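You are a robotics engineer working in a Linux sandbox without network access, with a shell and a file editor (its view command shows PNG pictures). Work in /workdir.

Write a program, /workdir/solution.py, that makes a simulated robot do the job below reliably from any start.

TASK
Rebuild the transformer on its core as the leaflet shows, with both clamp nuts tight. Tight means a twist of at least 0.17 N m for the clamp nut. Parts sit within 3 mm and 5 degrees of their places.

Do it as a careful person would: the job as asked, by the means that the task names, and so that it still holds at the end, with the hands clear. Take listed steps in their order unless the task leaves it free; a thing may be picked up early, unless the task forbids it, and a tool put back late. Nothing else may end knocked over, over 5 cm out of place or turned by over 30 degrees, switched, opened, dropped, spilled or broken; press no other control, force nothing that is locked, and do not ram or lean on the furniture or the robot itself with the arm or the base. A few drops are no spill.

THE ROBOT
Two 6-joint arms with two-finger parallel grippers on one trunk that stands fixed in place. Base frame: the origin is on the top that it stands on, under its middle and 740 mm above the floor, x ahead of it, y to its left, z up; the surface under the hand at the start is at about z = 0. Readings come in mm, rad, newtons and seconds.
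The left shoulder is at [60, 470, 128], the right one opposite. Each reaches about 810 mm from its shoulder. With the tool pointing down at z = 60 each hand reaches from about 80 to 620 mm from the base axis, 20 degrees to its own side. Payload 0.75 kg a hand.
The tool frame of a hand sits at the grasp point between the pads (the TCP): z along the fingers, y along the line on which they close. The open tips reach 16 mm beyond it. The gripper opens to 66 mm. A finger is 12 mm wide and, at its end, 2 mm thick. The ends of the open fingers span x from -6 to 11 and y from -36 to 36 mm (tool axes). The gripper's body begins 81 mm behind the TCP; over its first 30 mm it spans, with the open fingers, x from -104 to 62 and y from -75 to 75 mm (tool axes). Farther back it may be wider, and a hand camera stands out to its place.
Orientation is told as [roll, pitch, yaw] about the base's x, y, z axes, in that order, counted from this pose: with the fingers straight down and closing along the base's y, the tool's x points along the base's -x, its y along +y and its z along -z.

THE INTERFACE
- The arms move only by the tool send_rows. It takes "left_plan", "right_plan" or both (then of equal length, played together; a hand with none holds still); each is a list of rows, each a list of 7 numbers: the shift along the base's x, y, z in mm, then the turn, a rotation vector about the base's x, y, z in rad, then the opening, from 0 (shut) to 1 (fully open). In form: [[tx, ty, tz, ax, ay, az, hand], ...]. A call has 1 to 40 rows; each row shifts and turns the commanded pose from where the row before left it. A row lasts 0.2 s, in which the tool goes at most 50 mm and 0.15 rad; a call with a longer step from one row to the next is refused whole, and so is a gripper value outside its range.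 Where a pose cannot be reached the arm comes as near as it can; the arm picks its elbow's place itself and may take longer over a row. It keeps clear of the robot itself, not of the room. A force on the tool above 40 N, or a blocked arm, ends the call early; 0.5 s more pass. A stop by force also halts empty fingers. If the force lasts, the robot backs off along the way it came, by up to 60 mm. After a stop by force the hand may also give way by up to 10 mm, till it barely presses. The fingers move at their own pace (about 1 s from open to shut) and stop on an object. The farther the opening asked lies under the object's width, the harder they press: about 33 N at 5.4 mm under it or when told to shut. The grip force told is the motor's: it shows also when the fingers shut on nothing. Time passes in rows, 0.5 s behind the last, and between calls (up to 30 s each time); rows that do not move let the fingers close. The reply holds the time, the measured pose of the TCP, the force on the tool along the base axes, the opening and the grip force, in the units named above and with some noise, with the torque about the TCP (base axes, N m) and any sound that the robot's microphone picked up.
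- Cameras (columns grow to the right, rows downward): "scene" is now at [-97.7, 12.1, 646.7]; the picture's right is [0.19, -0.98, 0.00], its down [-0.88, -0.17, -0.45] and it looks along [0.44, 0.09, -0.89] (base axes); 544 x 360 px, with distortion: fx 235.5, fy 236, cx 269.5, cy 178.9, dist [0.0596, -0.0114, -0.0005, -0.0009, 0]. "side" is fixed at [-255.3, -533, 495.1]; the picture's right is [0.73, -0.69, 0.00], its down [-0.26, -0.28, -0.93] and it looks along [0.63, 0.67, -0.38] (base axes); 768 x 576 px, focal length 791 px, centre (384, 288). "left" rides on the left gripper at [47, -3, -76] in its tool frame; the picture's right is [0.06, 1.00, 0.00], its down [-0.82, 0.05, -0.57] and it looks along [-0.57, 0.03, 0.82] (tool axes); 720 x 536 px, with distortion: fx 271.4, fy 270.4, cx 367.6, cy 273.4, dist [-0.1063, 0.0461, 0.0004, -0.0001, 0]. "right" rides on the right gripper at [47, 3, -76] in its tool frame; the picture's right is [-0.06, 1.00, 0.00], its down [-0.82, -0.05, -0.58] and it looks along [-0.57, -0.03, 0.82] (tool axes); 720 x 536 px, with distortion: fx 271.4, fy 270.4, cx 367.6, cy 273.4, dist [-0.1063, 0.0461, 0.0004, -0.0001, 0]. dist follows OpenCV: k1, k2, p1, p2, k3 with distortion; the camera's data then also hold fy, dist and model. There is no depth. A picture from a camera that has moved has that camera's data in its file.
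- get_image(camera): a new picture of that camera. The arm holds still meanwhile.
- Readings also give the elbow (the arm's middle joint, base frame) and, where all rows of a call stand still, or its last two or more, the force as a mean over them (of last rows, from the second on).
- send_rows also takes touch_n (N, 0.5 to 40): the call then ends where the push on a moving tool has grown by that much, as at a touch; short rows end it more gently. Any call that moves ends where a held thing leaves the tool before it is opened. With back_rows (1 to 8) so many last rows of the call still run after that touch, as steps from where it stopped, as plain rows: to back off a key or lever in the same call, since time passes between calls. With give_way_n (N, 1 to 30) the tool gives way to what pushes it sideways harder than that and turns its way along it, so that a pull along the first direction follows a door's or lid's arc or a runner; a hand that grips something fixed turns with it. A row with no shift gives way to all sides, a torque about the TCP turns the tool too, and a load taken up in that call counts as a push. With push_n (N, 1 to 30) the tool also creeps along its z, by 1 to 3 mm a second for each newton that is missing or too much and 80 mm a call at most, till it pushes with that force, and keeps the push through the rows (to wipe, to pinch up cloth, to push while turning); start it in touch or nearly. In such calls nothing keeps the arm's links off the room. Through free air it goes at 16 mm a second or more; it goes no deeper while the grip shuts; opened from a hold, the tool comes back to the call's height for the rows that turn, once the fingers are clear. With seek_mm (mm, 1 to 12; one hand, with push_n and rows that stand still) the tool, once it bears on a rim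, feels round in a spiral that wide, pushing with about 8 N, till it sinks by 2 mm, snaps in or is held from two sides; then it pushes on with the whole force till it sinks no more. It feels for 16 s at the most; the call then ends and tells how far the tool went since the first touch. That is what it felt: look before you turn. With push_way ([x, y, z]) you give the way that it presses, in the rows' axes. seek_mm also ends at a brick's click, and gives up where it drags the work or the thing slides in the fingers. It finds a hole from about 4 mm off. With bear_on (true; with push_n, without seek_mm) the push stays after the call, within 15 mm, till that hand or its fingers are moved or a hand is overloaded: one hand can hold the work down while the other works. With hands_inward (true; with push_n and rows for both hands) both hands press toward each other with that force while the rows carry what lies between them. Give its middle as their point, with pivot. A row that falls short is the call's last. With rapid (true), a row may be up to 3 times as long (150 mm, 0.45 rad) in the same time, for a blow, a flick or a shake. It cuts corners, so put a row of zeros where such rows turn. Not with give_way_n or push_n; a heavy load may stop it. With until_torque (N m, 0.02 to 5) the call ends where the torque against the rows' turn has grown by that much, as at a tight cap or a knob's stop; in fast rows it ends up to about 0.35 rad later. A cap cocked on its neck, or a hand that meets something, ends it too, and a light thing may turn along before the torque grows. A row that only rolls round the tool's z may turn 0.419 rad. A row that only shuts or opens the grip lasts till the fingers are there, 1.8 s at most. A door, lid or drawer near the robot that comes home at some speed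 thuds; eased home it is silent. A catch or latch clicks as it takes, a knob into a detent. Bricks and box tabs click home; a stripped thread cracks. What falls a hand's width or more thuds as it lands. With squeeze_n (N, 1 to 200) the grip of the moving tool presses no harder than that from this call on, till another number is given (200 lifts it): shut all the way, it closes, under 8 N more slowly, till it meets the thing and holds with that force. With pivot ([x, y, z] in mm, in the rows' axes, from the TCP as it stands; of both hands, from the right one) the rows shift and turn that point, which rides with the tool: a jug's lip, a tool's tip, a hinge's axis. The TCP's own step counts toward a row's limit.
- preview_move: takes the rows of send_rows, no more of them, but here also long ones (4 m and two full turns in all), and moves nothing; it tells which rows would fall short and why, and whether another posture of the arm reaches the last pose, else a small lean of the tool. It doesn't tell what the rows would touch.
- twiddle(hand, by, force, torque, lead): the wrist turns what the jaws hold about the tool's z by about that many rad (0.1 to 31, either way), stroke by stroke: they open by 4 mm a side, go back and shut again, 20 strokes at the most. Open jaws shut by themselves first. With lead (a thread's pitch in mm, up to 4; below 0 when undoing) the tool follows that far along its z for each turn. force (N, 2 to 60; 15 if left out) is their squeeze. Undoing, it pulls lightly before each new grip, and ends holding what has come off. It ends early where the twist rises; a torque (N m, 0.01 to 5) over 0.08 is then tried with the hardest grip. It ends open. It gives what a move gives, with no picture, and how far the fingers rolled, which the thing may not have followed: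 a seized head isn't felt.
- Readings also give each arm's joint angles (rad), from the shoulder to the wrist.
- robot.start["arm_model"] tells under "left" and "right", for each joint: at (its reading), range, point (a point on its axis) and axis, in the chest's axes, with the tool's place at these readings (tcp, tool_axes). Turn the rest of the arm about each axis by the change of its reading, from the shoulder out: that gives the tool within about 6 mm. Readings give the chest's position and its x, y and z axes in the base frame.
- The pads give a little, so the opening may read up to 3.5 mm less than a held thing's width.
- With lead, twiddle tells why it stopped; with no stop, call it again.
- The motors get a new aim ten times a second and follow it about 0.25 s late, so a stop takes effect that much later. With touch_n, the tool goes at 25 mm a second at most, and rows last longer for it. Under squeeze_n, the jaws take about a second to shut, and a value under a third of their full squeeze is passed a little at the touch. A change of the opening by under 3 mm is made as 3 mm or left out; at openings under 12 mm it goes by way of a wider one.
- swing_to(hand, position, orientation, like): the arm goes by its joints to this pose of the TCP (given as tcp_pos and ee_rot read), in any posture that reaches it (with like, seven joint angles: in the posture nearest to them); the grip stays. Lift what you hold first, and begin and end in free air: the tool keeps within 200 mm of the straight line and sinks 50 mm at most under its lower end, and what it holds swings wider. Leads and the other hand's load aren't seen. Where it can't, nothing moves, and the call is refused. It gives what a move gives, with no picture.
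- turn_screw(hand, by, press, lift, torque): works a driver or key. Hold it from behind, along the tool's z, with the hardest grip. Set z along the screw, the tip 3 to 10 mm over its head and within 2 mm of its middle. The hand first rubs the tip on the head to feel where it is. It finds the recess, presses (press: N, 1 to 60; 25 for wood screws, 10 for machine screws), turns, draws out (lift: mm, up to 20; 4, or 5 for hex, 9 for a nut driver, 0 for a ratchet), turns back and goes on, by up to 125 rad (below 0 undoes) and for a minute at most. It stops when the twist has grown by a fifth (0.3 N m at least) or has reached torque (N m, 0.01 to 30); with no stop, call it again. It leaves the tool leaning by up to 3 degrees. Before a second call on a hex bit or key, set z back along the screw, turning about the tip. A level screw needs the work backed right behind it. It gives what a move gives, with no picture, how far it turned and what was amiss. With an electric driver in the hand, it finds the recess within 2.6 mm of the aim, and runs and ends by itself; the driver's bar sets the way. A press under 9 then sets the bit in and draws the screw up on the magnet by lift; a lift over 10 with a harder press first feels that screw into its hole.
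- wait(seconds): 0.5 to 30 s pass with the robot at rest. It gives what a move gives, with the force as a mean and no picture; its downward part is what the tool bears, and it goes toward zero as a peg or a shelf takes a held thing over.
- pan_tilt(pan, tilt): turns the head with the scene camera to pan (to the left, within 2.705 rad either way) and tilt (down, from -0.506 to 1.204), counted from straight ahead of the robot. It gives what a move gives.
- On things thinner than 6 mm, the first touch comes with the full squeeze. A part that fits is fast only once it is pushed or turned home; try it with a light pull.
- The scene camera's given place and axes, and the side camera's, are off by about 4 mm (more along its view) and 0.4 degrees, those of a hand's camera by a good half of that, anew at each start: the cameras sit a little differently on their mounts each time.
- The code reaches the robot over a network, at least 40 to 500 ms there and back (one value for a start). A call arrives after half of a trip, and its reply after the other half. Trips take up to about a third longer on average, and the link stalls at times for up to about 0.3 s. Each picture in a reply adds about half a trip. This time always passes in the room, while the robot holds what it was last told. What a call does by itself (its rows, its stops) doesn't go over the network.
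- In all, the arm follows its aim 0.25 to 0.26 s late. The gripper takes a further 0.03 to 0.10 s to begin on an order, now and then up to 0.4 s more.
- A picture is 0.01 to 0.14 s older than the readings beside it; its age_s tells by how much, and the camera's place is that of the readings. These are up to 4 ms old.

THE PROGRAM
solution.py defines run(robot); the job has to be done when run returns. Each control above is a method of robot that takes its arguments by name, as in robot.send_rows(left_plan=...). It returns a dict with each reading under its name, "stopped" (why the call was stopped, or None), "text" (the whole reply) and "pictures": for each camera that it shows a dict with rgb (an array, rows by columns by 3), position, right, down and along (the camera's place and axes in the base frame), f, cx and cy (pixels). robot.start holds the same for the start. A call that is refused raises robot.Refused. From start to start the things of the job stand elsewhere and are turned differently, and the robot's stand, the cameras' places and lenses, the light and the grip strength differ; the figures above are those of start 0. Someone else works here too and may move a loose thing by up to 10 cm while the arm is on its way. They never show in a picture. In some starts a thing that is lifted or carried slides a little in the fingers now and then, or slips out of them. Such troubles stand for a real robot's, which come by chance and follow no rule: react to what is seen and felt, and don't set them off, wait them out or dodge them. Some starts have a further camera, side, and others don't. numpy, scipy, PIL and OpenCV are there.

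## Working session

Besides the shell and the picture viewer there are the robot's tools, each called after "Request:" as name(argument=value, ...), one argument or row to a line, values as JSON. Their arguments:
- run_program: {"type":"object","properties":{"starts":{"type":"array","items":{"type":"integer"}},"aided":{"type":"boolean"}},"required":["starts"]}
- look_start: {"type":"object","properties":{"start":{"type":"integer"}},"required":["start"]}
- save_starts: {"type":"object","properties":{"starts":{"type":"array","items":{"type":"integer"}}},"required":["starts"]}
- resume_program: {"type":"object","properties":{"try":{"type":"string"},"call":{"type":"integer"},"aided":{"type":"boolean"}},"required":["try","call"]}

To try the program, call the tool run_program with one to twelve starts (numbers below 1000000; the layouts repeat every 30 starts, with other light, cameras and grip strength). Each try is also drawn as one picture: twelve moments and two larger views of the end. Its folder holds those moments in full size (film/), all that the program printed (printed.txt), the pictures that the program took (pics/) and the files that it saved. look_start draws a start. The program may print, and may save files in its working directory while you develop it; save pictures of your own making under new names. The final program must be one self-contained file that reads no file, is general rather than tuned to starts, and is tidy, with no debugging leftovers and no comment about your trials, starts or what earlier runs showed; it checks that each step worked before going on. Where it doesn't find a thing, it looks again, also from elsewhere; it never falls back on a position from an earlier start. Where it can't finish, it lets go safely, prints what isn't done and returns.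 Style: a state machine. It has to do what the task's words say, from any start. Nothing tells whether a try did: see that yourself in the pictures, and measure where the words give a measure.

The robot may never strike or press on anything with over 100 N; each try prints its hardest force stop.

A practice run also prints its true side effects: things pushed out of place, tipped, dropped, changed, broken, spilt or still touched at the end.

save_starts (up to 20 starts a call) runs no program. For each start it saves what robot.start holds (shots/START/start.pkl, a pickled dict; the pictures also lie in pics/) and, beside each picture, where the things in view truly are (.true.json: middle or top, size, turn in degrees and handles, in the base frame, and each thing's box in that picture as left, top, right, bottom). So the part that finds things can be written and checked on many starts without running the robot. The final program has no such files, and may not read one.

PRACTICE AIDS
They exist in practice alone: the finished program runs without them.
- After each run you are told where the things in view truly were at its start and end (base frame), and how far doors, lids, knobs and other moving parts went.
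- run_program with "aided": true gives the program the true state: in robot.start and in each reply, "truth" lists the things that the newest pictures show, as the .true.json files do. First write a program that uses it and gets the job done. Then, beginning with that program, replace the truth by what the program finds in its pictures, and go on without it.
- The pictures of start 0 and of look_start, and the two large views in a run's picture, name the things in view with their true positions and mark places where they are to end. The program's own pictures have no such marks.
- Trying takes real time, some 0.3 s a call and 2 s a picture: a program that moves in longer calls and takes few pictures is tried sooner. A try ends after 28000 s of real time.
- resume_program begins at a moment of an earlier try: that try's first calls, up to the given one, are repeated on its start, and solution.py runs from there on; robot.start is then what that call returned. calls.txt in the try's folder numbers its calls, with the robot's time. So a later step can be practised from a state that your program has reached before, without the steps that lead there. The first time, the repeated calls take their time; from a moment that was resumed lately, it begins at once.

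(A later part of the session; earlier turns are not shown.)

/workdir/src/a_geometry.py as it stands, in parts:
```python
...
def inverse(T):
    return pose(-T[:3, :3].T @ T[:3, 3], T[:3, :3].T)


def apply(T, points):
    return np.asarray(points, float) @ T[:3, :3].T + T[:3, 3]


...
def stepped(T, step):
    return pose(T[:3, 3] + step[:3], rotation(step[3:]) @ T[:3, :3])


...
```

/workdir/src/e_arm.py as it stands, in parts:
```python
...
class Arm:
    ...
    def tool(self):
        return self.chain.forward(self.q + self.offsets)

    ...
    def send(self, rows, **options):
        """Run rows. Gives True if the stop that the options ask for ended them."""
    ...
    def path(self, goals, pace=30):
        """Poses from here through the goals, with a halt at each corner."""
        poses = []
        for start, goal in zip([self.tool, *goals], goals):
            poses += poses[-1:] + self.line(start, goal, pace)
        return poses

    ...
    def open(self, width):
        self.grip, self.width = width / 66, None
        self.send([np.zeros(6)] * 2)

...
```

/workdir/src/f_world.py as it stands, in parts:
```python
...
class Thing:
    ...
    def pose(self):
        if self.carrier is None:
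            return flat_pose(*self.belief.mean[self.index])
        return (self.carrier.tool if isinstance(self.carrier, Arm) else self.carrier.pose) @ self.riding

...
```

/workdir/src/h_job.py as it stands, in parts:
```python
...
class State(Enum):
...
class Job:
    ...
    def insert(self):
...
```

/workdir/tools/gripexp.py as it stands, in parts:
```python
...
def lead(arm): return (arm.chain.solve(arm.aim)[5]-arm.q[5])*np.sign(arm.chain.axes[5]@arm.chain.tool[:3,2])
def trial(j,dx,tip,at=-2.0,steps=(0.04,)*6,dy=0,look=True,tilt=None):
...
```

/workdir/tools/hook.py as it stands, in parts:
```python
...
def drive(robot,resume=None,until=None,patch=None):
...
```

```bash
cd /workdir && cat runs/024_start23/printed.txt | cut -c1-220
```

```text
== TIGHTEN call 609 331s 
dx 0.0 tip 3.3 at -2.0 | x -0.5 y 0.0 tip 3.8 tilt [-0.8  0.6] op 23.1 23.1 T [0.12 0.16 0.12 0.13 0.15 0.13] tw 0.15 x_end -1.3 F [ 2. -5. -2.] [' 104/-5/0 ', ' 104/-63/0']
dx 2.0 tip 3.3 at -2.0 | x 1.6 y -0.1 tip 3.4 tilt [-0.4  0.9] op 23.1 23.3 T [0.16 0.16 0.14 0.18 0.14 0.14] tw 0.17 x_end 3.0 F [-0.  1. -3.] [' 104/-5/0 ', ' 104/-63/0']
dx 4.0 tip 3.3 at -2.0 | x 3.1 y -0.2 tip 2.6 tilt [-0.6  1.4] op 23.3 23.3 T [0.11 0.15 0.11 0.15 0.12 0.16] tw 0.15 x_end 4.2 F [-1.  6. -2.] [' 104/-5/0 ', ' 104/-63/0']
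dx -2.0 tip 3.3 at -2.0 | x -2.7 y -0.3 tip 2.9 tilt [-0.4  0.9] op 23.1 22.9 T [0.15 0.14 0.13 0.12 0.16] tw 0.13 x_end -4.5 F [ 2. -6.  1.] [' 104/-5/0 ', ' 104/-63/0']
dx 0.0 tip 3.3 at -2.0 | x 0.0 y -0.5 tip 3.3 tilt [-0.5  1.3] op 23.1 23.1 T [0.07 0.19 0.09 0.18 0.19 0.17] tw 0.16 x_end -1.3 F [ 2. -1. -8.] [' 104/-5/0 ', ' 104/-63/0']
dx 0.0 tip 1.5 at -2.0 | x -0.3 y -0.3 tip 0.6 tilt [-0.4  1.5] op 23.1 23.1 T [0.16 0.13 0.15 0.16 0.13 0.17] tw 0.13 x_end -0.9 F [ 1. -1. -4.] [' 104/-5/0 ', ' 104/-63/0']
dx 2.0 tip 1.5 at -2.0 | x 1.9 y -0.4 tip 1.1 tilt [-0.3  1.5] op 23.1 23.3 T [0.15 0.15 0.12 0.16 0.15 0.14] tw 0.15 x_end 2.1 F [-0.  3.  4.] [' 104/-5/0 ', ' 104/-63/0']
dx 4.0 tip 1.5 at -2.0 | x 4.0 y -0.2 tip 1.8 tilt [-0.2  1.6] op 23.3 23.1 T [0.14 0.1  0.12 0.18 0.08] tw 0.15 x_end 5.9 F [ 1. -3. -1.] [' 104/-5/0 ', ' 104/-63/0']
dx -2.0 tip 1.5 at -2.0 | x -2.1 y -0.2 tip 1.1 tilt [0.1 1.1] op 23.1 22.5 T [0.15 0.15 0.07 0.12 0.16 0.04] tw 0.11 x_end -4.7 F [-1. 11.  1.] [' 104/-5/0 ', ' 104/-63/0']
dx 0.0 tip 1.5 at -2.0 | x -0.4 y -0.2 tip 1.7 tilt [0.1 1.5] op 23.3 23.1 T [0.08 0.18 0.15 0.11 0.1  0.14] tw 0.17 x_end -1.0 F [-0.  5.  1.] [' 104/-5/0 ', ' 104/-63/0']
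dx 0.0 tip 5.5 at -2.0 | x 0.0 y -0.1 tip 5.6 tilt [0.3 1.3] op 23.3 23.1 T [0.13 0.14 0.13 0.17 0.13 0.17] tw 0.13 x_end -0.7 F [ 1. -2.  2.] [' 104/-5/0 ', ' 104/-63/0']
dx 2.0 tip 5.5 at -2.0 | x 1.9 y -0.3 tip 6.3 tilt [0.3 1.4] op 23.3 23.1 T [0.14 0.15 0.16 0.14 0.1  0.14] tw 0.14 x_end 2.5 F [-0. -1.  0.] [' 104/-5/0 ', ' 104/-63/0']
dx 4.0 tip 5.5 at -2.0 | x 3.5 y 0.0 tip 5.6 tilt [0.2 1.8] op 23.3 23.3 T [0.11 0.12 0.16 0.12 0.11 0.18] tw 0.14 x_end 4.6 F [-0. -6. -0.] [' 104/-5/0 ', ' 104/-63/0']
dx -2.0 tip 5.5 at -2.0 | x -3.2 y -0.2 tip 5.7 tilt [0.5 1.2] op 23.1 22.5 T [0.13 0.08 0.1  0.15 0.1  0.08] tw 0.10 x_end -5.5 F [-0.  1. -1.] [' 104/-5/0 ', ' 104/-63/0']
dx 0.0 tip 5.5 at -2.0 | x 0.4 y -0.1 tip 5.6 tilt [0.4 1.5] op 23.3 23.1 T [0.14 0.11 0.11 0.15 0.11 0.13] tw 0.13 x_end -1.1 F [  2.  -4. -10.] [' 104/-5/0 ', ' 104/-63/0']
dx 0.0 tip 8.0 at -2.0 | x 0.3 y -0.1 tip 8.6 tilt [0.9 1.1] op 23.1 23.1 T [0.17 0.13 0.16 0.12 0.14 0.18] tw 0.18 x_end -1.0 F [ 1. -0.  1.] [' 104/-5/0 ', ' 104/-63/0']
dx 2.0 tip 8.0 at -2.0 | x 1.7 y -0.2 tip 8.8 tilt [0.9 1.1] op 23.1 23.1 T [0.13 0.14 0.1  0.13 0.14 0.16] tw 0.14 x_end 1.9 F [ 2. -9. -1.] [' 104/-5/0 ', ' 104/-63/0']
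dx 4.0 tip 8.0 at -2.0 | x 3.7 y -0.1 tip 7.6 tilt [0.8 1.6] op 23.3 23.1 T [0.13 0.17 0.14 0.2  0.21 0.18] tw 0.14 x_end 2.8 F [-1.  7. -0.] [' 104/-5/0 ', ' 104/-63/0']
dx -2.0 tip 8.0 at -2.0 | x -2.2 y -0.2 tip 8.0 tilt [1.1 1. ] op 23.1 23.1 T [0.21 0.16 0.19 0.15 0.15 0.17] tw 0.19 x_end -3.9 F [-0.  2. -0.] [' 104/-5/0 ', ' 104/-63/0']
dx 0.0 tip 8.0 at -2.0 | x 0.0 y -0.3 tip 8.3 tilt [1.1 1.1] op 23.1 23.1 T [0.07 0.09 0.14 0.14 0.13 0.12] tw 0.15 x_end 1.4 F [-0.  1. -3.] [' 104/-5/0 ', ' 104/-63/0']
dx 1.0 tip 3.3 at -2.7 | x 1.1 y -0.2 tip 3.5 tilt [-0.8  2.2] op 23.3 23.3 T [0.14 0.15 0.06 0.08 0.09 0.12] tw 0.12 x_end 0.9 F [-5.  5. -1.] [' 104/-5/0 ', ' 104/-63/0']
dx 1.0 tip 3.3 at -1.4 | x 1.0 y -0.3 tip 3.4 tilt [1.9 1.2] op 23.1 23.3 T [0.15 0.16 0.17 0.2  0.16 0.16] tw 0.18 x_end 1.8 F [-1. -2.  0.] [' 104/-5/0 ', ' 104/-63/0']
dx 1.0 tip 3.3 at -0.7 | x 0.5 y -0.0 tip 3.7 tilt [ 2.3 -0.8] op 23.1 23.3 T [0.11 0.18 0.18 0.11 0.09 0.11] tw 0.17 x_end 0.5 F [-3. -1. -1.] [' 104/-5/0 ', ' 104/-63/0']
dx 1.0 tip 3.3 at 0.0 | x 1.7 y 0.0 tip 2.9 tilt [ 1.1 -2.1] op 23.3 23.1 T [0.1  0.11 0.11 0.12 0.15 0.12] tw 0.12 x_end 2.2 F [ 4. -1. -2.] [' 104/-5/0 ', ' 104/-63/0']
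dx 1.0 tip 3.3 at 0.7 | x 1.4 y 0.0 tip 2.7 tilt [-0.3 -3. ] op 23.1 23.3 T [0.08 0.1  0.12 0.14 0.2  0.2 ] tw 0.17 x_end 2.1 F [ 3. -6.  0.] [' 104/-5/0 ', ' 104/-63/0']
dx 1.0 tip 3.3 at 1.4 | x 1.1 y 0.2 tip 3.8 tilt [-1.7 -2.7] op 23.3 23.3 T [0.14 0.16 0.18 0.18 0.13] tw 0.18 x_end 3.3 F [ -2. -12.  -3.] [' 104/-5/0 ', ' 104/-63/0']
dx 1.0 tip 3.3 at 2.1 | x 0.4 y -0.1 tip 3.7 tilt [-2.8 -1.1] op 23.3 23.1 T [0.09 0.12 0.16 0.13 0.16 0.2 ] tw 0.15 x_end 0.5 F [-5. -5. -0.] [' 104/-5/0 ', ' 104/-63/0']
```

```bash
cd /workdir && cat >> tools/gripexp.py <<'EOF'
def scan(j,n,step,rest=2):
    arm=j.trip.arm;out=[];S=j.core_seen@pose((j.trip.seat.x,0,101))
    for _ in range(n):
        v=np.r_[0,0,0,arm.aim[:3,2]*step];arm.aim=stepped(arm.aim,v);arm.send([v]+[np.zeros(6)]*(rest-1))
        x=apply(inverse(arm.tool),S[:3,3]);ny=[t['yaw'] for t in arm.reply['truth'] if 'nut' in t['name'] and norm(np.array(t['centre'])-S[:3,3])<20]
        out.append((arm.rolled,lead(arm)*8,arm.twist,arm.opening,x[0],x[1],*(arm.reply[arm.side+'_force']@arm.tool[:3,:3]),ny[0] if ny else np.nan,arm.reply['t']))
        if abs(x[0]-1)>4.5:break
    SC.append(np.array(out));pickle.dump(SC,open('scans.pkl','wb'))
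SC=[]
EOF
cat > solution.py <<'EOF'
import sys; sys.path.insert(0,'/workdir/tools')
from gripexp import *
def tighten(j):
    for tip,at,step,n,rest in ((3.3,-2,0.015,70,1),(8,-0.7,0.015,70,1),(5,0.7,0.015,70,1),(3.3,-2,0.0,12,1)):
        trial(j,1,tip,at,steps=(0.002,0.002) if step else (0.01,0.05))
        scan(j,n,step,rest)
    return State.END
Job.tighten=tighten
def run(robot):
    drive(robot,resume='023_start23/ck609_TIGHTEN')
EOF
cat tools/plot.py | head -30
```

```text
import cv2,numpy as np
COL=[(200,0,0),(0,140,0),(0,0,220),(160,0,160),(0,150,200),(0,0,0),(150,150,0)]
def plot(series,w=400,h=260,title='',dots=False):
    im=np.full((h,w,3),255,np.uint8)
    X=np.concatenate([np.asarray(s[0],float) for s in series]);Y=np.concatenate([np.asarray(s[1],float) for s in series])
    x0,x1,y0,y1=X.min(),X.max()+1e-9,Y.min(),Y.max()+1e-9
    f=lambda x,y:(int(45+(x-x0)/(x1-x0)*(w-55)),int(h-18-(y-y0)/(y1-y0)*(h-40)))
    if y0<0<y1:cv2.line(im,f(x0,0),f(x1,0),(200,200,200))
    for k,(x,y) in enumerate(series):
        pts=[f(a,b) for a,b in zip(x,y)]
        if not dots:cv2.polylines(im,[np.array(pts)],False,COL[k%7],1,cv2.LINE_AA)
        for p in pts:cv2.circle(im,p,2 if dots else 1,COL[k%7],-1)
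    for t,p in((f'{y1:.3g}',(1,30)),(f'{y0:.3g}',(1,h-18)),(f'{x0:.3g}',(45,h-3)),(f'{x1:.3g}',(w-45,h-3)),(title,(60,12))):cv2.putText(im,t,p,0,0.42,(0,0,0),1,cv2.LINE_AA)
    return im
```

Request:
resume_program(
  try="023_start23",
  call=609,
  aided=true,
)

```text
start 23: the program ran to its end; ended at 1073 s after 252 calls; force stops 0; side effects: tf nut0 is still touched; picture: runs/025_start23/film.png
truly, at the start (base frame, mm): transformer core middle [264.0, -16.0, 53.0], turned 104.0 degrees; bare winding middle [302.0, 304.0, 10.0], turned -35.0 degrees; taped winding middle [390.0, -182.0, 10.0], turned -149.0 degrees; iron yoke middle [331.0, 158.0, 8.0], turned -136.0 degrees; clamp bar middle [421.0, 69.0, 5.0], turned -81.0 degrees; small iron shunt middle [420.0, -94.0, 5.0], turned 91.0 degrees; small iron shunt middle [304.0, -286.0, 5.0], turned -113.0 degrees; clamp nut middle [523.0, 214.0, 7.0], turned 136.0 degrees; clamp nut middle [283.0, -188.0, 7.0], turned -140.0 degrees; leaflet middle [625.0, -62.0, 133.0], turned -91.0 degrees
truly, at the end (base frame, mm): transformer core middle [264.0, -16.0, 53.0], turned 103.0 degrees; bare winding middle [264.0, -16.0, 33.0], turned -77.0 degrees; taped winding middle [265.0, -15.0, 61.0], turned -77.0 degrees; iron yoke middle [265.0, -17.0, 79.0], turned -77.0 degrees; clamp bar middle [264.0, -17.0, 92.0], turned -77.0 degrees; small iron shunt middle [270.0, -38.0, 47.0], turned -77.0 degrees; clamp nut middle [248.0, 50.0, 104.0], turned -6.0 degrees; clamp nut middle [280.0, -82.0, 104.0], turned -63.0 degrees; leaflet middle [625.0, -62.0, 133.0], turned -91.0 degrees
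== TIGHTEN call 609 1s 
dx 1.0 tip 3.3 at -2.0 | x 1.1 y -0.0 tip 2.8 tilt [-0.7  0.7] op 23.1 23.1 T [-0.04 -0.02] tw 0.02 x_end 1.1 F [ 1. -1.  1.] [' 104/-5/0 ', ' 104/-63/0']
dx 1.0 tip 8.0 at -0.7 | x 2.3 y -0.2 tip 8.3 tilt [-0.2  0. ] op 23.3 23.3 T [0.02 0.04] tw 0.01 x_end 2.3 F [-8. -7. -0.] [' 104/-5/0 ', ' 104/-63/0']
dx 1.0 tip 5.0 at 0.7 | x 0.7 y 0.1 tip 5.8 tilt [ 0.2 -0.8] op 23.1 23.1 T [-0.01  0.01] tw -0.00 x_end 0.7 F [-1.  0.  1.] [' 104/-5/0 ', ' 104/-63/0']
dx 1.0 tip 3.3 at -2.0 | x 1.2 y -0.3 tip 2.9 tilt [-0.1  1.2] op 23.1 23.1 T [0.07 0.16] tw 0.05 x_end 1.1 F [-3.  9. -2.] [' 104/-6/0 ', ' 104/-63/0']
```

```bash
cd /workdir && ls && wc -l src/*.py && cat solution.py && cat tools/plot.py && cat tools/gripexp.py
```

```text
pics
runs
shots
solution.py
src
start0
tools
view
  101 src/a_geometry.py
  195 src/b_shapes.py
  208 src/c_fit.py
  121 src/c_zfind.py
   63 src/d_chain.py
  257 src/e_arm.py
  128 src/f_world.py
  168 src/g_plan.py
  413 src/h_job.py
 1654 total
import sys; sys.path.insert(0,'/workdir/tools')
from gripexp import *
def tighten(j):
    for tip,at,step,n,rest in ((3.3,-2,0.015,70,1),(8,-0.7,0.015,70,1),(5,0.7,0.015,70,1),(3.3,-2,0.0,12,1)):
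        trial(j,1,tip,at,steps=(0.002,0.002) if step else (0.01,0.05))
        scan(j,n,step,rest)
    return State.END
Job.tighten=tighten
def run(robot):
    drive(robot,resume='023_start23/ck609_TIGHTEN')
import cv2,numpy as np
COL=[(200,0,0),(0,140,0),(0,0,220),(160,0,160),(0,150,200),(0,0,0),(150,150,0)]
def plot(series,w=400,h=260,title='',dots=False):
    im=np.full((h,w,3),255,np.uint8)
    X=np.concatenate([np.asarray(s[0],float) for s in series]);Y=np.concatenate([np.asarray(s[1],float) for s in series])
    x0,x1,y0,y1=X.min(),X.max()+1e-9,Y.min(),Y.max()+1e-9
    f=lambda x,y:(int(45+(x-x0)/(x1-x0)*(w-55)),int(h-18-(y-y0)/(y1-y0)*(h-40)))
    if y0<0<y1:cv2.line(im,f(x0,0),f(x1,0),(200,200,200))
    for k,(x,y) in enumerate(series):
        pts=[f(a,b) for a,b in zip(x,y)]
        if not dots:cv2.polylines(im,[np.array(pts)],False,COL[k%7],1,cv2.LINE_AA)
        for p in pts:cv2.circle(im,p,2 if dots else 1,COL[k%7],-1)
    for t,p in((f'{y1:.3g}',(1,30)),(f'{y0:.3g}',(1,h-18)),(f'{x0:.3g}',(45,h-3)),(f'{x1:.3g}',(w-45,h-3)),(title,(60,12))):cv2.putText(im,t,p,0,0.42,(0,0,0),1,cv2.LINE_AA)
    return im
from hook import *
import hook
def quiet(f,*a,**k):
    import io,contextlib
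    with contextlib.redirect_stdout(io.StringIO()): return f(*a,**k)
def lead(arm): return (arm.chain.solve(arm.aim)[5]-arm.q[5])*np.sign(arm.chain.axes[5]@arm.chain.tool[:3,2])
def trial(j,dx,tip,at=-2.0,steps=(0.04,)*6,dy=0,look=True,tilt=None):
    _, arm, nut, _, _, seat = j.trip
    around=lambda T,tip: pose(T[:3,3]+tip*UP,DOWN)
    P=(dx,dy,TIP)
    def prep():
        arm.relax();nut.carrier,nut.riding=j.world.core,pose((seat.x,0,j.nut_height));arm.open(40)
        arm.nudge(shifted(around(j.core_seen@nut.riding,max(tip,3)),-TIP*arm.tool[:3,2]*0+0),(0,0,TIP),4,2) if 0 else None
        arm.nudge(pose((j.core_seen@nut.riding)[:3,3]+(TIP+max(tip,3))*UP,DOWN),(0,0,0),4,2)
        arm.roll(at-0.05-arm.rolled);arm.roll(0.05)
        seen=j.locate(arm,nut,ON_STUD_ERRORS)
        if tilt is not None:
            for _ in range(2):
                yaw=yaw_of(arm.tool@pose(axes=DOWN));G=tool_pose(seen[:3,3]+(TIP+tip+3)*UP,yaw)@pose(axes=rotation(np.radians([*tilt,0])))
                arm.move(shifted(G,seen[:3,3]+(tip+2)*UP-apply(G,P)))
            seen=j.locate(arm,nut,ON_STUD_ERRORS)
        goal=seen[:3,3]+tip*UP
        arm.nudge(pose(goal-arm.tool[:3,:3]@P,arm.tool[:3,:3]),P,0.4,0.6)
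        return seen
    seen=quiet(prep);l0=lead(arm)
    quiet(arm.close,23.6);nut.carrier,nut.riding=arm,inverse(arm.tool)@seen
    rel=lambda:apply(inverse(arm.tool),apply(seen,(0,0,tip)))
    r0=rel();ax=np.degrees(arm.tool[2,:2]);op=[arm.opening];L=[];tw=[];xs=[]
    for s in steps:
        quiet(arm.roll,s);L.append((lead(arm)-l0)*8);tw.append(arm.twist);op.append(arm.opening);xs.append(rel()[0])
        if abs(rel()[0]-r0[0])>1.8:break
    print('dx %.1f tip %.1f at %.1f | x %.1f y %.1f tip %.1f tilt'%(dx,tip,at,r0[0],r0[1],tip+r0[2]-TIP),ax.round(1),'op',op[0],op[-1],'T',np.array(L),'tw %.2f'%np.mean(tw[1:]),'x_end %.1f'%xs[-1],'F',(arm.reply[arm.side+'_force']@arm.tool[:3,:3]).round(),tr(arm).split('nut')[1:],flush=True)
def scan(j,n,step,rest=2):
    arm=j.trip.arm;out=[];S=j.core_seen@pose((j.trip.seat.x,0,101))
    for _ in range(n):
        v=np.r_[0,0,0,arm.aim[:3,2]*step];arm.aim=stepped(arm.aim,v);arm.send([v]+[np.zeros(6)]*(rest-1))
        x=apply(inverse(arm.tool),S[:3,3]);ny=[t['yaw'] for t in arm.reply['truth'] if 'nut' in t['name'] and norm(np.array(t['centre'])-S[:3,3])<20]
        out.append((arm.rolled,lead(arm)*8,arm.twist,arm.opening,x[0],x[1],*(arm.reply[arm.side+'_force']@arm.tool[:3,:3]),ny[0] if ny else np.nan,arm.reply['t']))
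        if abs(x[0]-1)>4.5:break
    SC.append(np.array(out));pickle.dump(SC,open('scans.pkl','wb'))
SC=[]
```

```bash
cd /workdir && cat src/h_job.py
```

```text
# ---------------------------------------------------------------- the job

class State(Enum):
    SURVEY = auto()
    SEARCH = auto()
    PLAN = auto()
    CALIBRATE = auto()
    TAKE = auto()
    SLIDE = auto()
    SET_DOWN = auto()
    ALIGN = auto()
    INSERT = auto()
    RUN_NUT = auto()
    TIGHTEN = auto()
    CHECK = auto()
    RECOVER = auto()
    FINISH = auto()
    END = auto()


HELD_ERRORS = (2, 0.8, 2, 1, 3, 1)
SEATED_ERRORS = (1.5, 1.5, 1.2, 1, 1, 1.5)
ON_STUD_ERRORS = (0.5, 0.5, 3, 0, 0, 0)
ROLL_LIMIT = 2.8
TIGHT_TWIST, AMPLE_TWIST = 0.17, 0.26
WRIST_FRICTION = 0.015
PITCH = 1.0


def top_of(thing):
    return LEG_TOP if thing.kind == "core" else HEIGHTS[thing.kind]


class Job:
    """The state machine: each state is a method that gives the next state."""

    def __init__(self, robot):
        self.world = World(robot)
        self.planner = Planner(self.world)
        self.state = State.SURVEY
        self.trip = None
        self.core_seen = None               # the core's pose as the working arm last had it
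        self.nut_height = None
        self.troubles = 0
        self.misses = 0                     # times that the part in hand has not gone on
        self.searched = 0

    def run(self):
        while self.state is not State.END:
            self.advance()

    def advance(self):
        try:
            self.state = getattr(self, self.state.name.lower())()
        except Trouble as trouble:
            print(f"{self.state.name}: {trouble}")
            self.troubles += 1
            self.state = State.RECOVER if self.troubles < 25 else State.END

    def open_seats(self):
        return [seat for seat in SEATS if all(part.seat != seat for part in self.world.parts)]

    # ------------------------------------------------------------ ways through the air

    def travel(self, arm, goal):
        """Up, across and down to a pose, by the lowest way that keeps clear of everything."""
        load = self.world.load(arm)
        cloud, hand = self.world.obstacles([load]), hand_shape(round(max(arm.opening, 66 * arm.grip)))

        def gap(T):
            if not load:
                return hand.clearance(T, cloud)
            held = T @ load.riding
            return min(hand.clearance(T, cloud), load.shape.clearance(held, cloud),
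                       apply(held, load.shape.corners())[:, 2].min())

        here, routes = arm.tool, []
        for z, inward in ((65, 0), (110, 0), (165, 0), (205, 0), (205, 0.25), (240, 0.25)):
            up, over = (arm.within_reach(at_height(T, max(z, T[2, 3]))) for T in (here, goal))
            drawn = [shifted(T, inward * (arm.chain.shoulder - T[:3, 3]) * (1, 1, 0)) for T in (up, over)]
            corners = [up, *drawn, over] if inward else [up, over]
            routes.append((-min(gap(T) for a, b in zip(corners, corners[1:]) for T in arm.line(a, b, 20)), corners))
            if routes[-1][0] < -20:
                break
        corners = cheapest(routes)[1]
        corners = [T for T, end in zip(corners, [here, *[None] * (len(corners) - 2), goal])
                   if end is None or abs(T[2, 3] - end[2, 3]) > 3]
        arm.move(*corners, goal)

    def park(self, arm):
        goal = tool_pose((280, 0.96 * arm.chain.shoulder[1], 230), 0)
        if norm(arm.tool[:3, 3] - goal[:3, 3]) > 40:
            self.travel(arm, goal)

    def make_room(self, arm):
        for other in self.world.arms:
            if other is not arm:
                self.park(other)

    def look_from(self, arm, point, back, z, turn=0.0):
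        """Take the hand to where it sees a point on the table from so far back."""
        way = (point - arm.chain.shoulder)[:2]
        radius = np.clip(norm(way) - back, 220, 525)
        place = arm.chain.shoulder[:2] + unit(way) * radius
        arm.grip = 1.0
        self.travel(arm, tool_pose((*place, z), math.atan2(way[1], way[0]) + turn))

    # ------------------------------------------------------------ finding and planning

    def survey(self):
        self.make_room(None)
        self.world.survey_from_head()
        return State.PLAN

    def search(self):
        """Look for what is missing with the hands' cameras, from a new place each time."""
        places = [(420, 0), (450, 200), (450, -200), (200, 150), (200, -150), (300, 330), (300, -330)]
        if self.searched >= 2 * len(places):
            return State.FINISH
        x, y = places[self.searched // 2]
        arm = self.world.arms[self.searched % 2]
        self.searched += 1
        self.make_room(arm)
        self.look_from(arm, np.array([x, y, 0]), 90, 200)
        self.world.survey_from_hand(arm)
        return State.PLAN

    def plan(self):
        world, seats = self.world, self.open_seats()
        if not seats:
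            self.trip = self.planner.nut_trip()
            return State.TAKE if self.trip else State.FINISH
        if world.missing() and self.searched < 6 or any(t.kind in ("core", seats[0].kind) for t in world.missing()):
            return State.SEARCH
        if not all(arm.calibrated for arm in world.arms):
            return State.CALIBRATE
        too_far = self.planner.radius([world.core.pose])[0] > WORST_RADIUS
        self.trip = self.planner.core_trip() if too_far else None
        self.trip = self.trip or self.planner.next_trip(seats[0])
        if not self.trip:
            print(f"no way to bring the {seats[0].kind} to its seat")
            return State.FINISH
        self.misses = 0
        return State.TAKE

    def calibrate(self):
        """Look at a large thing with the wrist turned this way and that, to learn an arm's errors."""
        world = self.world
        arm = [arm for arm in world.arms if not arm.calibrated][-1]
        marks = [thing for thing in world.loose() if thing.found and thing.kind not in ("shunt", "nut")]
        marks.sort(key=lambda t: max(norm((t.pose[:3, 3] - arm.chain.shoulder)[:2]), 500) - 170 * (t is world.core))
        self.make_room(arm)
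        good = 0
        for back, z, turn in ((50, 180, 0), (30, 165, 1.5), (30, 165, -1.5), (130, 165, 0)):
            self.look_from(arm, marks[0].pose[:3, 3], back, z, turn)
            view = arm.view()
            near = [mark for mark in marks if norm(mark.pose[:2, 3] - arm.tool[:2, 3]) < 200][:2]
            good += any([world.sight(arm, view, mark) is not None for mark in near])
        if good < 3:
            marks[0].found = False
            raise Trouble(f"the {marks[0].kind} isn't where it was")
        arm.calibrated = True
        return State.PLAN

    # ------------------------------------------------------------ taking and bringing nearer

    def locate(self, arm, thing, errors=SEATED_ERRORS):
        """A close look at a thing that rests on the table or on the core."""
        world, view = self.world, arm.view()
        base = thing.carrier or thing
        seen = world.sight(arm, view, base)
        if seen is None:
            base.found = False
            raise Trouble(f"the {base.kind} isn't where it was")
        if base is world.core:
            self.core_seen = seen
        if base is not thing:
            seen = world.sight_near(arm, view, thing, seen @ thing.riding, errors)
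            if seen is None:
                raise Trouble(f"the {thing.kind} isn't seen on the core")
            thing.riding = inverse(self.core_seen) @ seen
        return seen

    def take(self):
        _, arm, thing, grasp, _, seat = self.trip
        self.make_room(arm)
        planned = thing.pose
        above = top_of(thing) - apply(grasp.pose, (0, 0, TIP))[2]
        over = lambda T, z: shifted(T @ grasp.pose, z * UP)
        arm.grip = grasp.opening / 66
        self.travel(arm, over(planned, above + 50))
        first = self.locate(arm, thing)
        change = difference(first, planned)
        was_inspected, thing.inspected = thing.inspected, True
        if not was_inspected and (norm(change[:2]) > 6 or abs(change[5]) > 0.2):
            return State.PLAN
        arm.move(over(first, above + 10))
        seen = self.locate(arm, thing)
        if norm(difference(seen, first)[:2]) > 3.5:
            thing.found = thing.carrier is not None
            raise Trouble(f"the {thing.kind} has moved")
        for _ in range(3):
            arm.move(over(seen, above + 4))
            if norm(apply(arm.tool, PAD)[:2] - apply(over(seen, 0), PAD)[:2]) < 2:
                break
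        arm.move(over(seen, 3))
        arm.nudge(over(seen, 0), PAD, 0.6 if seat else 1.2)
        arm.close(grasp.width)
        if thing is self.world.core:
            return State.SLIDE
        thing.carrier, thing.riding = arm, inverse(grasp.pose)
        if thing.seat:
            return State.RUN_NUT
        return State.ALIGN if seat else State.SET_DOWN

    def leave(self, arm, thing, T):
        """Let go of a thing that stands on the table at about this pose."""
        arm.relax()
        thing.lay((*T[:2, 3], yaw_of(T)), (2.5, 2.5, 0.05), arm.index[:6], arm.camera_twists[:6])
        thing.inspected = True
        arm.open(self.trip.grasp.opening)
        arm.move(shifted(arm.tool, (top_of(thing) + 15) * UP))

    def slide(self):
        """Drag the core by its middle leg; it is too heavy to be lifted."""
        _, arm, core, grasp, target, _ = self.trip
        goal = at_height(target @ grasp.pose, arm.tool[2, 3])
        for _ in range(10):
            error = difference(goal, arm.tool)
            if norm(error[:2]) < 5 and abs(error[5]) < 0.07:
                break
            arm.move(goal, pace=8)
        self.leave(arm, core, arm.tool @ inverse(grasp.pose))
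        self.locate(arm, core)
        return State.PLAN

    def set_down(self):
        _, arm, part, _, target, _ = self.trip
        over = lambda z: shifted(target, z * UP) @ inverse(part.riding)
        self.travel(arm, over(30))
        self.look_in_hand(arm, arm.view())
        arm.move(over(12))
        arm.move(over(2))
        arm.sink(lambda: part.pose[2, 3] + 1.5)
        if part.pose[2, 3] > 5:
            raise Trouble(f"the {part.kind} doesn't get down to the table")
        self.leave(arm, part, part.pose)
        return State.PLAN

    # ------------------------------------------------------------ fitting

    def look_in_hand(self, arm, view):
        part = self.world.load(arm)
        errors = HELD_ERRORS if part.kind != "nut" else (*HELD_ERRORS[:5], 0)
        seen = self.world.sight_near(arm, view, part, part.pose, errors)
        if seen is not None:
            part.riding = inverse(arm.tool) @ seen
        return seen is not None

    def look_at_work(self, arm):
        """The core and the part in the hand, from one picture."""
        view = arm.view()
        seen = self.world.sight(arm, view, self.world.core)
        if seen is None:
            self.world.core.found = False
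            raise Trouble("the core isn't where it was")
        self.core_seen = seen
        self.look_in_hand(arm, view)

    def on_core(self, part):
        return inverse(self.core_seen) @ part.pose

    def over_seat(self, z):
        """The tool's pose that holds the part in line with its seat, with its underside at this height."""
        return self.core_seen @ at_height(self.trip.target, z) @ inverse(self.trip.thing.riding)

    def align(self):
        _, arm, part, grasp, _, seat = self.trip
        if not self.misses:
            fitting = self.planner.fitting(arm, inverse(part.riding), grasp.opening, seat, self.world.obstacles([part]))
            if not fitting:
                raise Trouble(f"the {part.kind} can't be brought over its seat")
            self.trip = self.trip._replace(target=fitting[1])
            self.core_seen = self.world.core.pose
            self.travel(arm, self.over_seat(seat.entry + 26))
            self.look_at_work(arm)
            arm.move(self.over_seat(seat.entry + 14))
        for gap in (7, None):
            if gap:
                self.look_at_work(arm)
                arm.move(self.over_seat(seat.entry + gap))
            else:
                self.look_at_work(arm)
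            outward = (arm.tool[:3, 3] - arm.chain.shoulder) * (1, 1, 0)
            drift = 3.5 * (arm.chain.shoulder[2] - seat.entry) * outward / (outward @ outward)
            arm.nudge(shifted(self.over_seat(seat.entry + 3.5), drift), part.riding[:3, 3], 0.35)
        return State.INSERT

    def insert(self):
        _, arm, part, grasp, _, seat = self.trip
        height = lambda: self.on_core(part)[2, 3]
        if part.kind == "nut":
            arm.sink(lambda: height() - seat.entry + 3.5)
            return State.RUN_NUT
        arm.sink(lambda: height() - max(seat.entry - 3, seat.z + 0.3))
        if height() > max(seat.entry - 2.5, seat.z + 2):
            self.misses += 1
            if self.misses > 6:
                raise Trouble(f"the {part.kind} doesn't go on")
            print(f"the {part.kind} rests on the rim")
            arm.relax()
            arm.move(self.over_seat(seat.entry + 8))
            return State.ALIGN
        for _ in range(10):
            if height() < seat.z + 2:
                break
            arm.move(self.over_seat(max(height() - 10, seat.z)))
        arm.sink(lambda: height() - seat.z - 0.3)
        if height() > seat.z + 3:
            raise Trouble(f"the {part.kind} sticks {height() - seat.z:.0f} mm over its seat")
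        return self.let_go()

    def let_go(self):
        _, arm, part, grasp, target, _ = self.trip
        arm.relax()
        part.carrier, part.riding = self.world.core, target
        arm.open(grasp.opening)
        arm.move(at_height(arm.tool, target[2, 3] + TIP + 45))
        return State.CHECK

    def check(self):
        """See that the part lies in its seat."""
        _, arm, part, _, target, seat = self.trip
        self.locate(arm, part)
        error = difference(part.riding, target)
        print(f"{part.kind}: {np.round(error[:3], 1)} mm, {np.degrees(error[3:]).round(1)} degrees from its seat")
        if norm(error[:2]) < 2.4 and abs(error[2]) < 2.4 and (norm(error[3:]) < rad(4) or part.kind == "nut"):
            part.seat, part.riding = seat, flat_pose(*part.riding[:2, 3], yaw_of(part.riding), seat.z)
        return State.PLAN

    # ------------------------------------------------------------ the nuts

    def regrip(self, arm, nut):
        """Let go of the nut, roll the wrist back and take the nut again by its middle."""
        around = lambda T: pose(T[:3, 3] + (TIP + 3.3) * UP, DOWN)
        arm.relax()
        nut.carrier, nut.riding = self.world.core, pose((self.trip.seat.x, 0, self.nut_height))
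        arm.open(40)
        if not arm.nudge(around(self.core_seen @ nut.riding), (0, 0, 0), 2.5, 2):
            raise Trouble("the fingers aren't clear of the nut")
        arm.roll(-ROLL_LIMIT - arm.rolled)
        seen = self.locate(arm, nut, ON_STUD_ERRORS)
        self.nut_height = nut.riding[2, 3]
        arm.nudge(around(seen), (0, 0, 0), 0.5, 1)
        arm.close(self.trip.grasp.width)
        nut.carrier, nut.riding = arm, inverse(arm.tool) @ seen

    def run_nut(self):
        """Turn the nut down stroke by stroke. The first one stops just short of the bar, which it would tilt."""
        _, arm, nut, _, _, seat = self.trip
        alone = len(self.open_seats()) > 1
        self.nut_height = self.on_core(nut)[2, 3]
        for _ in range(14):
            left = (self.nut_height - seat.z - 0.7) * 2 * math.pi / PITCH
            room, start = ROLL_LIMIT - arm.rolled, arm.rolled
            stopped = min(room, left) > 0.3 and arm.roll(min(room, left), until_torque=0.15)
            self.nut_height -= (arm.rolled - start) * PITCH / (2 * math.pi)
            if stopped or left < room:
                return self.let_go() if alone else State.TIGHTEN
            self.regrip(arm, nut)
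        raise Trouble("the nut doesn't run down")

    def wring(self, arm):
        """Turn on in small steps till the twist is ample or the pads slip; gives the twist that was held."""
        twists, width = [], arm.opening
        held = lambda: np.convolve(twists, np.ones(4) / 4).max()
        while arm.rolled < ROLL_LIMIT:
            before = arm.tool
            arm.roll(0.12 if np.mean(twists[-2:] or 1) > 0.1 else 0.3)
            twists.append(arm.twist - WRIST_FRICTION)
            slipped = norm(difference(arm.tool, before)[:2]) > 0.8 or arm.opening < width - 0.5
            if held() > AMPLE_TWIST or slipped and len(twists) > 3 and held() > 0.1:
                break
        return held()

    def tighten(self):
        _, arm, nut, _, _, seat = self.trip
        best = 0
        for attempt in range(3):
            self.regrip(arm, nut)
            twist = self.wring(arm)
            print(f"the nut holds {twist:.2f} N m")
            best = max(best, twist)
            if best > AMPLE_TWIST:
                break
        nut.tight += 1
        self.planner.last = nut
        return self.let_go()

    # ------------------------------------------------------------ troubles and the end

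    def recover(self):
        return State.END

    def finish(self):
        self.make_room(None)
        for seat in self.open_seats():
            print(f"not done: {seat.kind}")
        return State.END


def run(robot):
    Job(robot).run()
```

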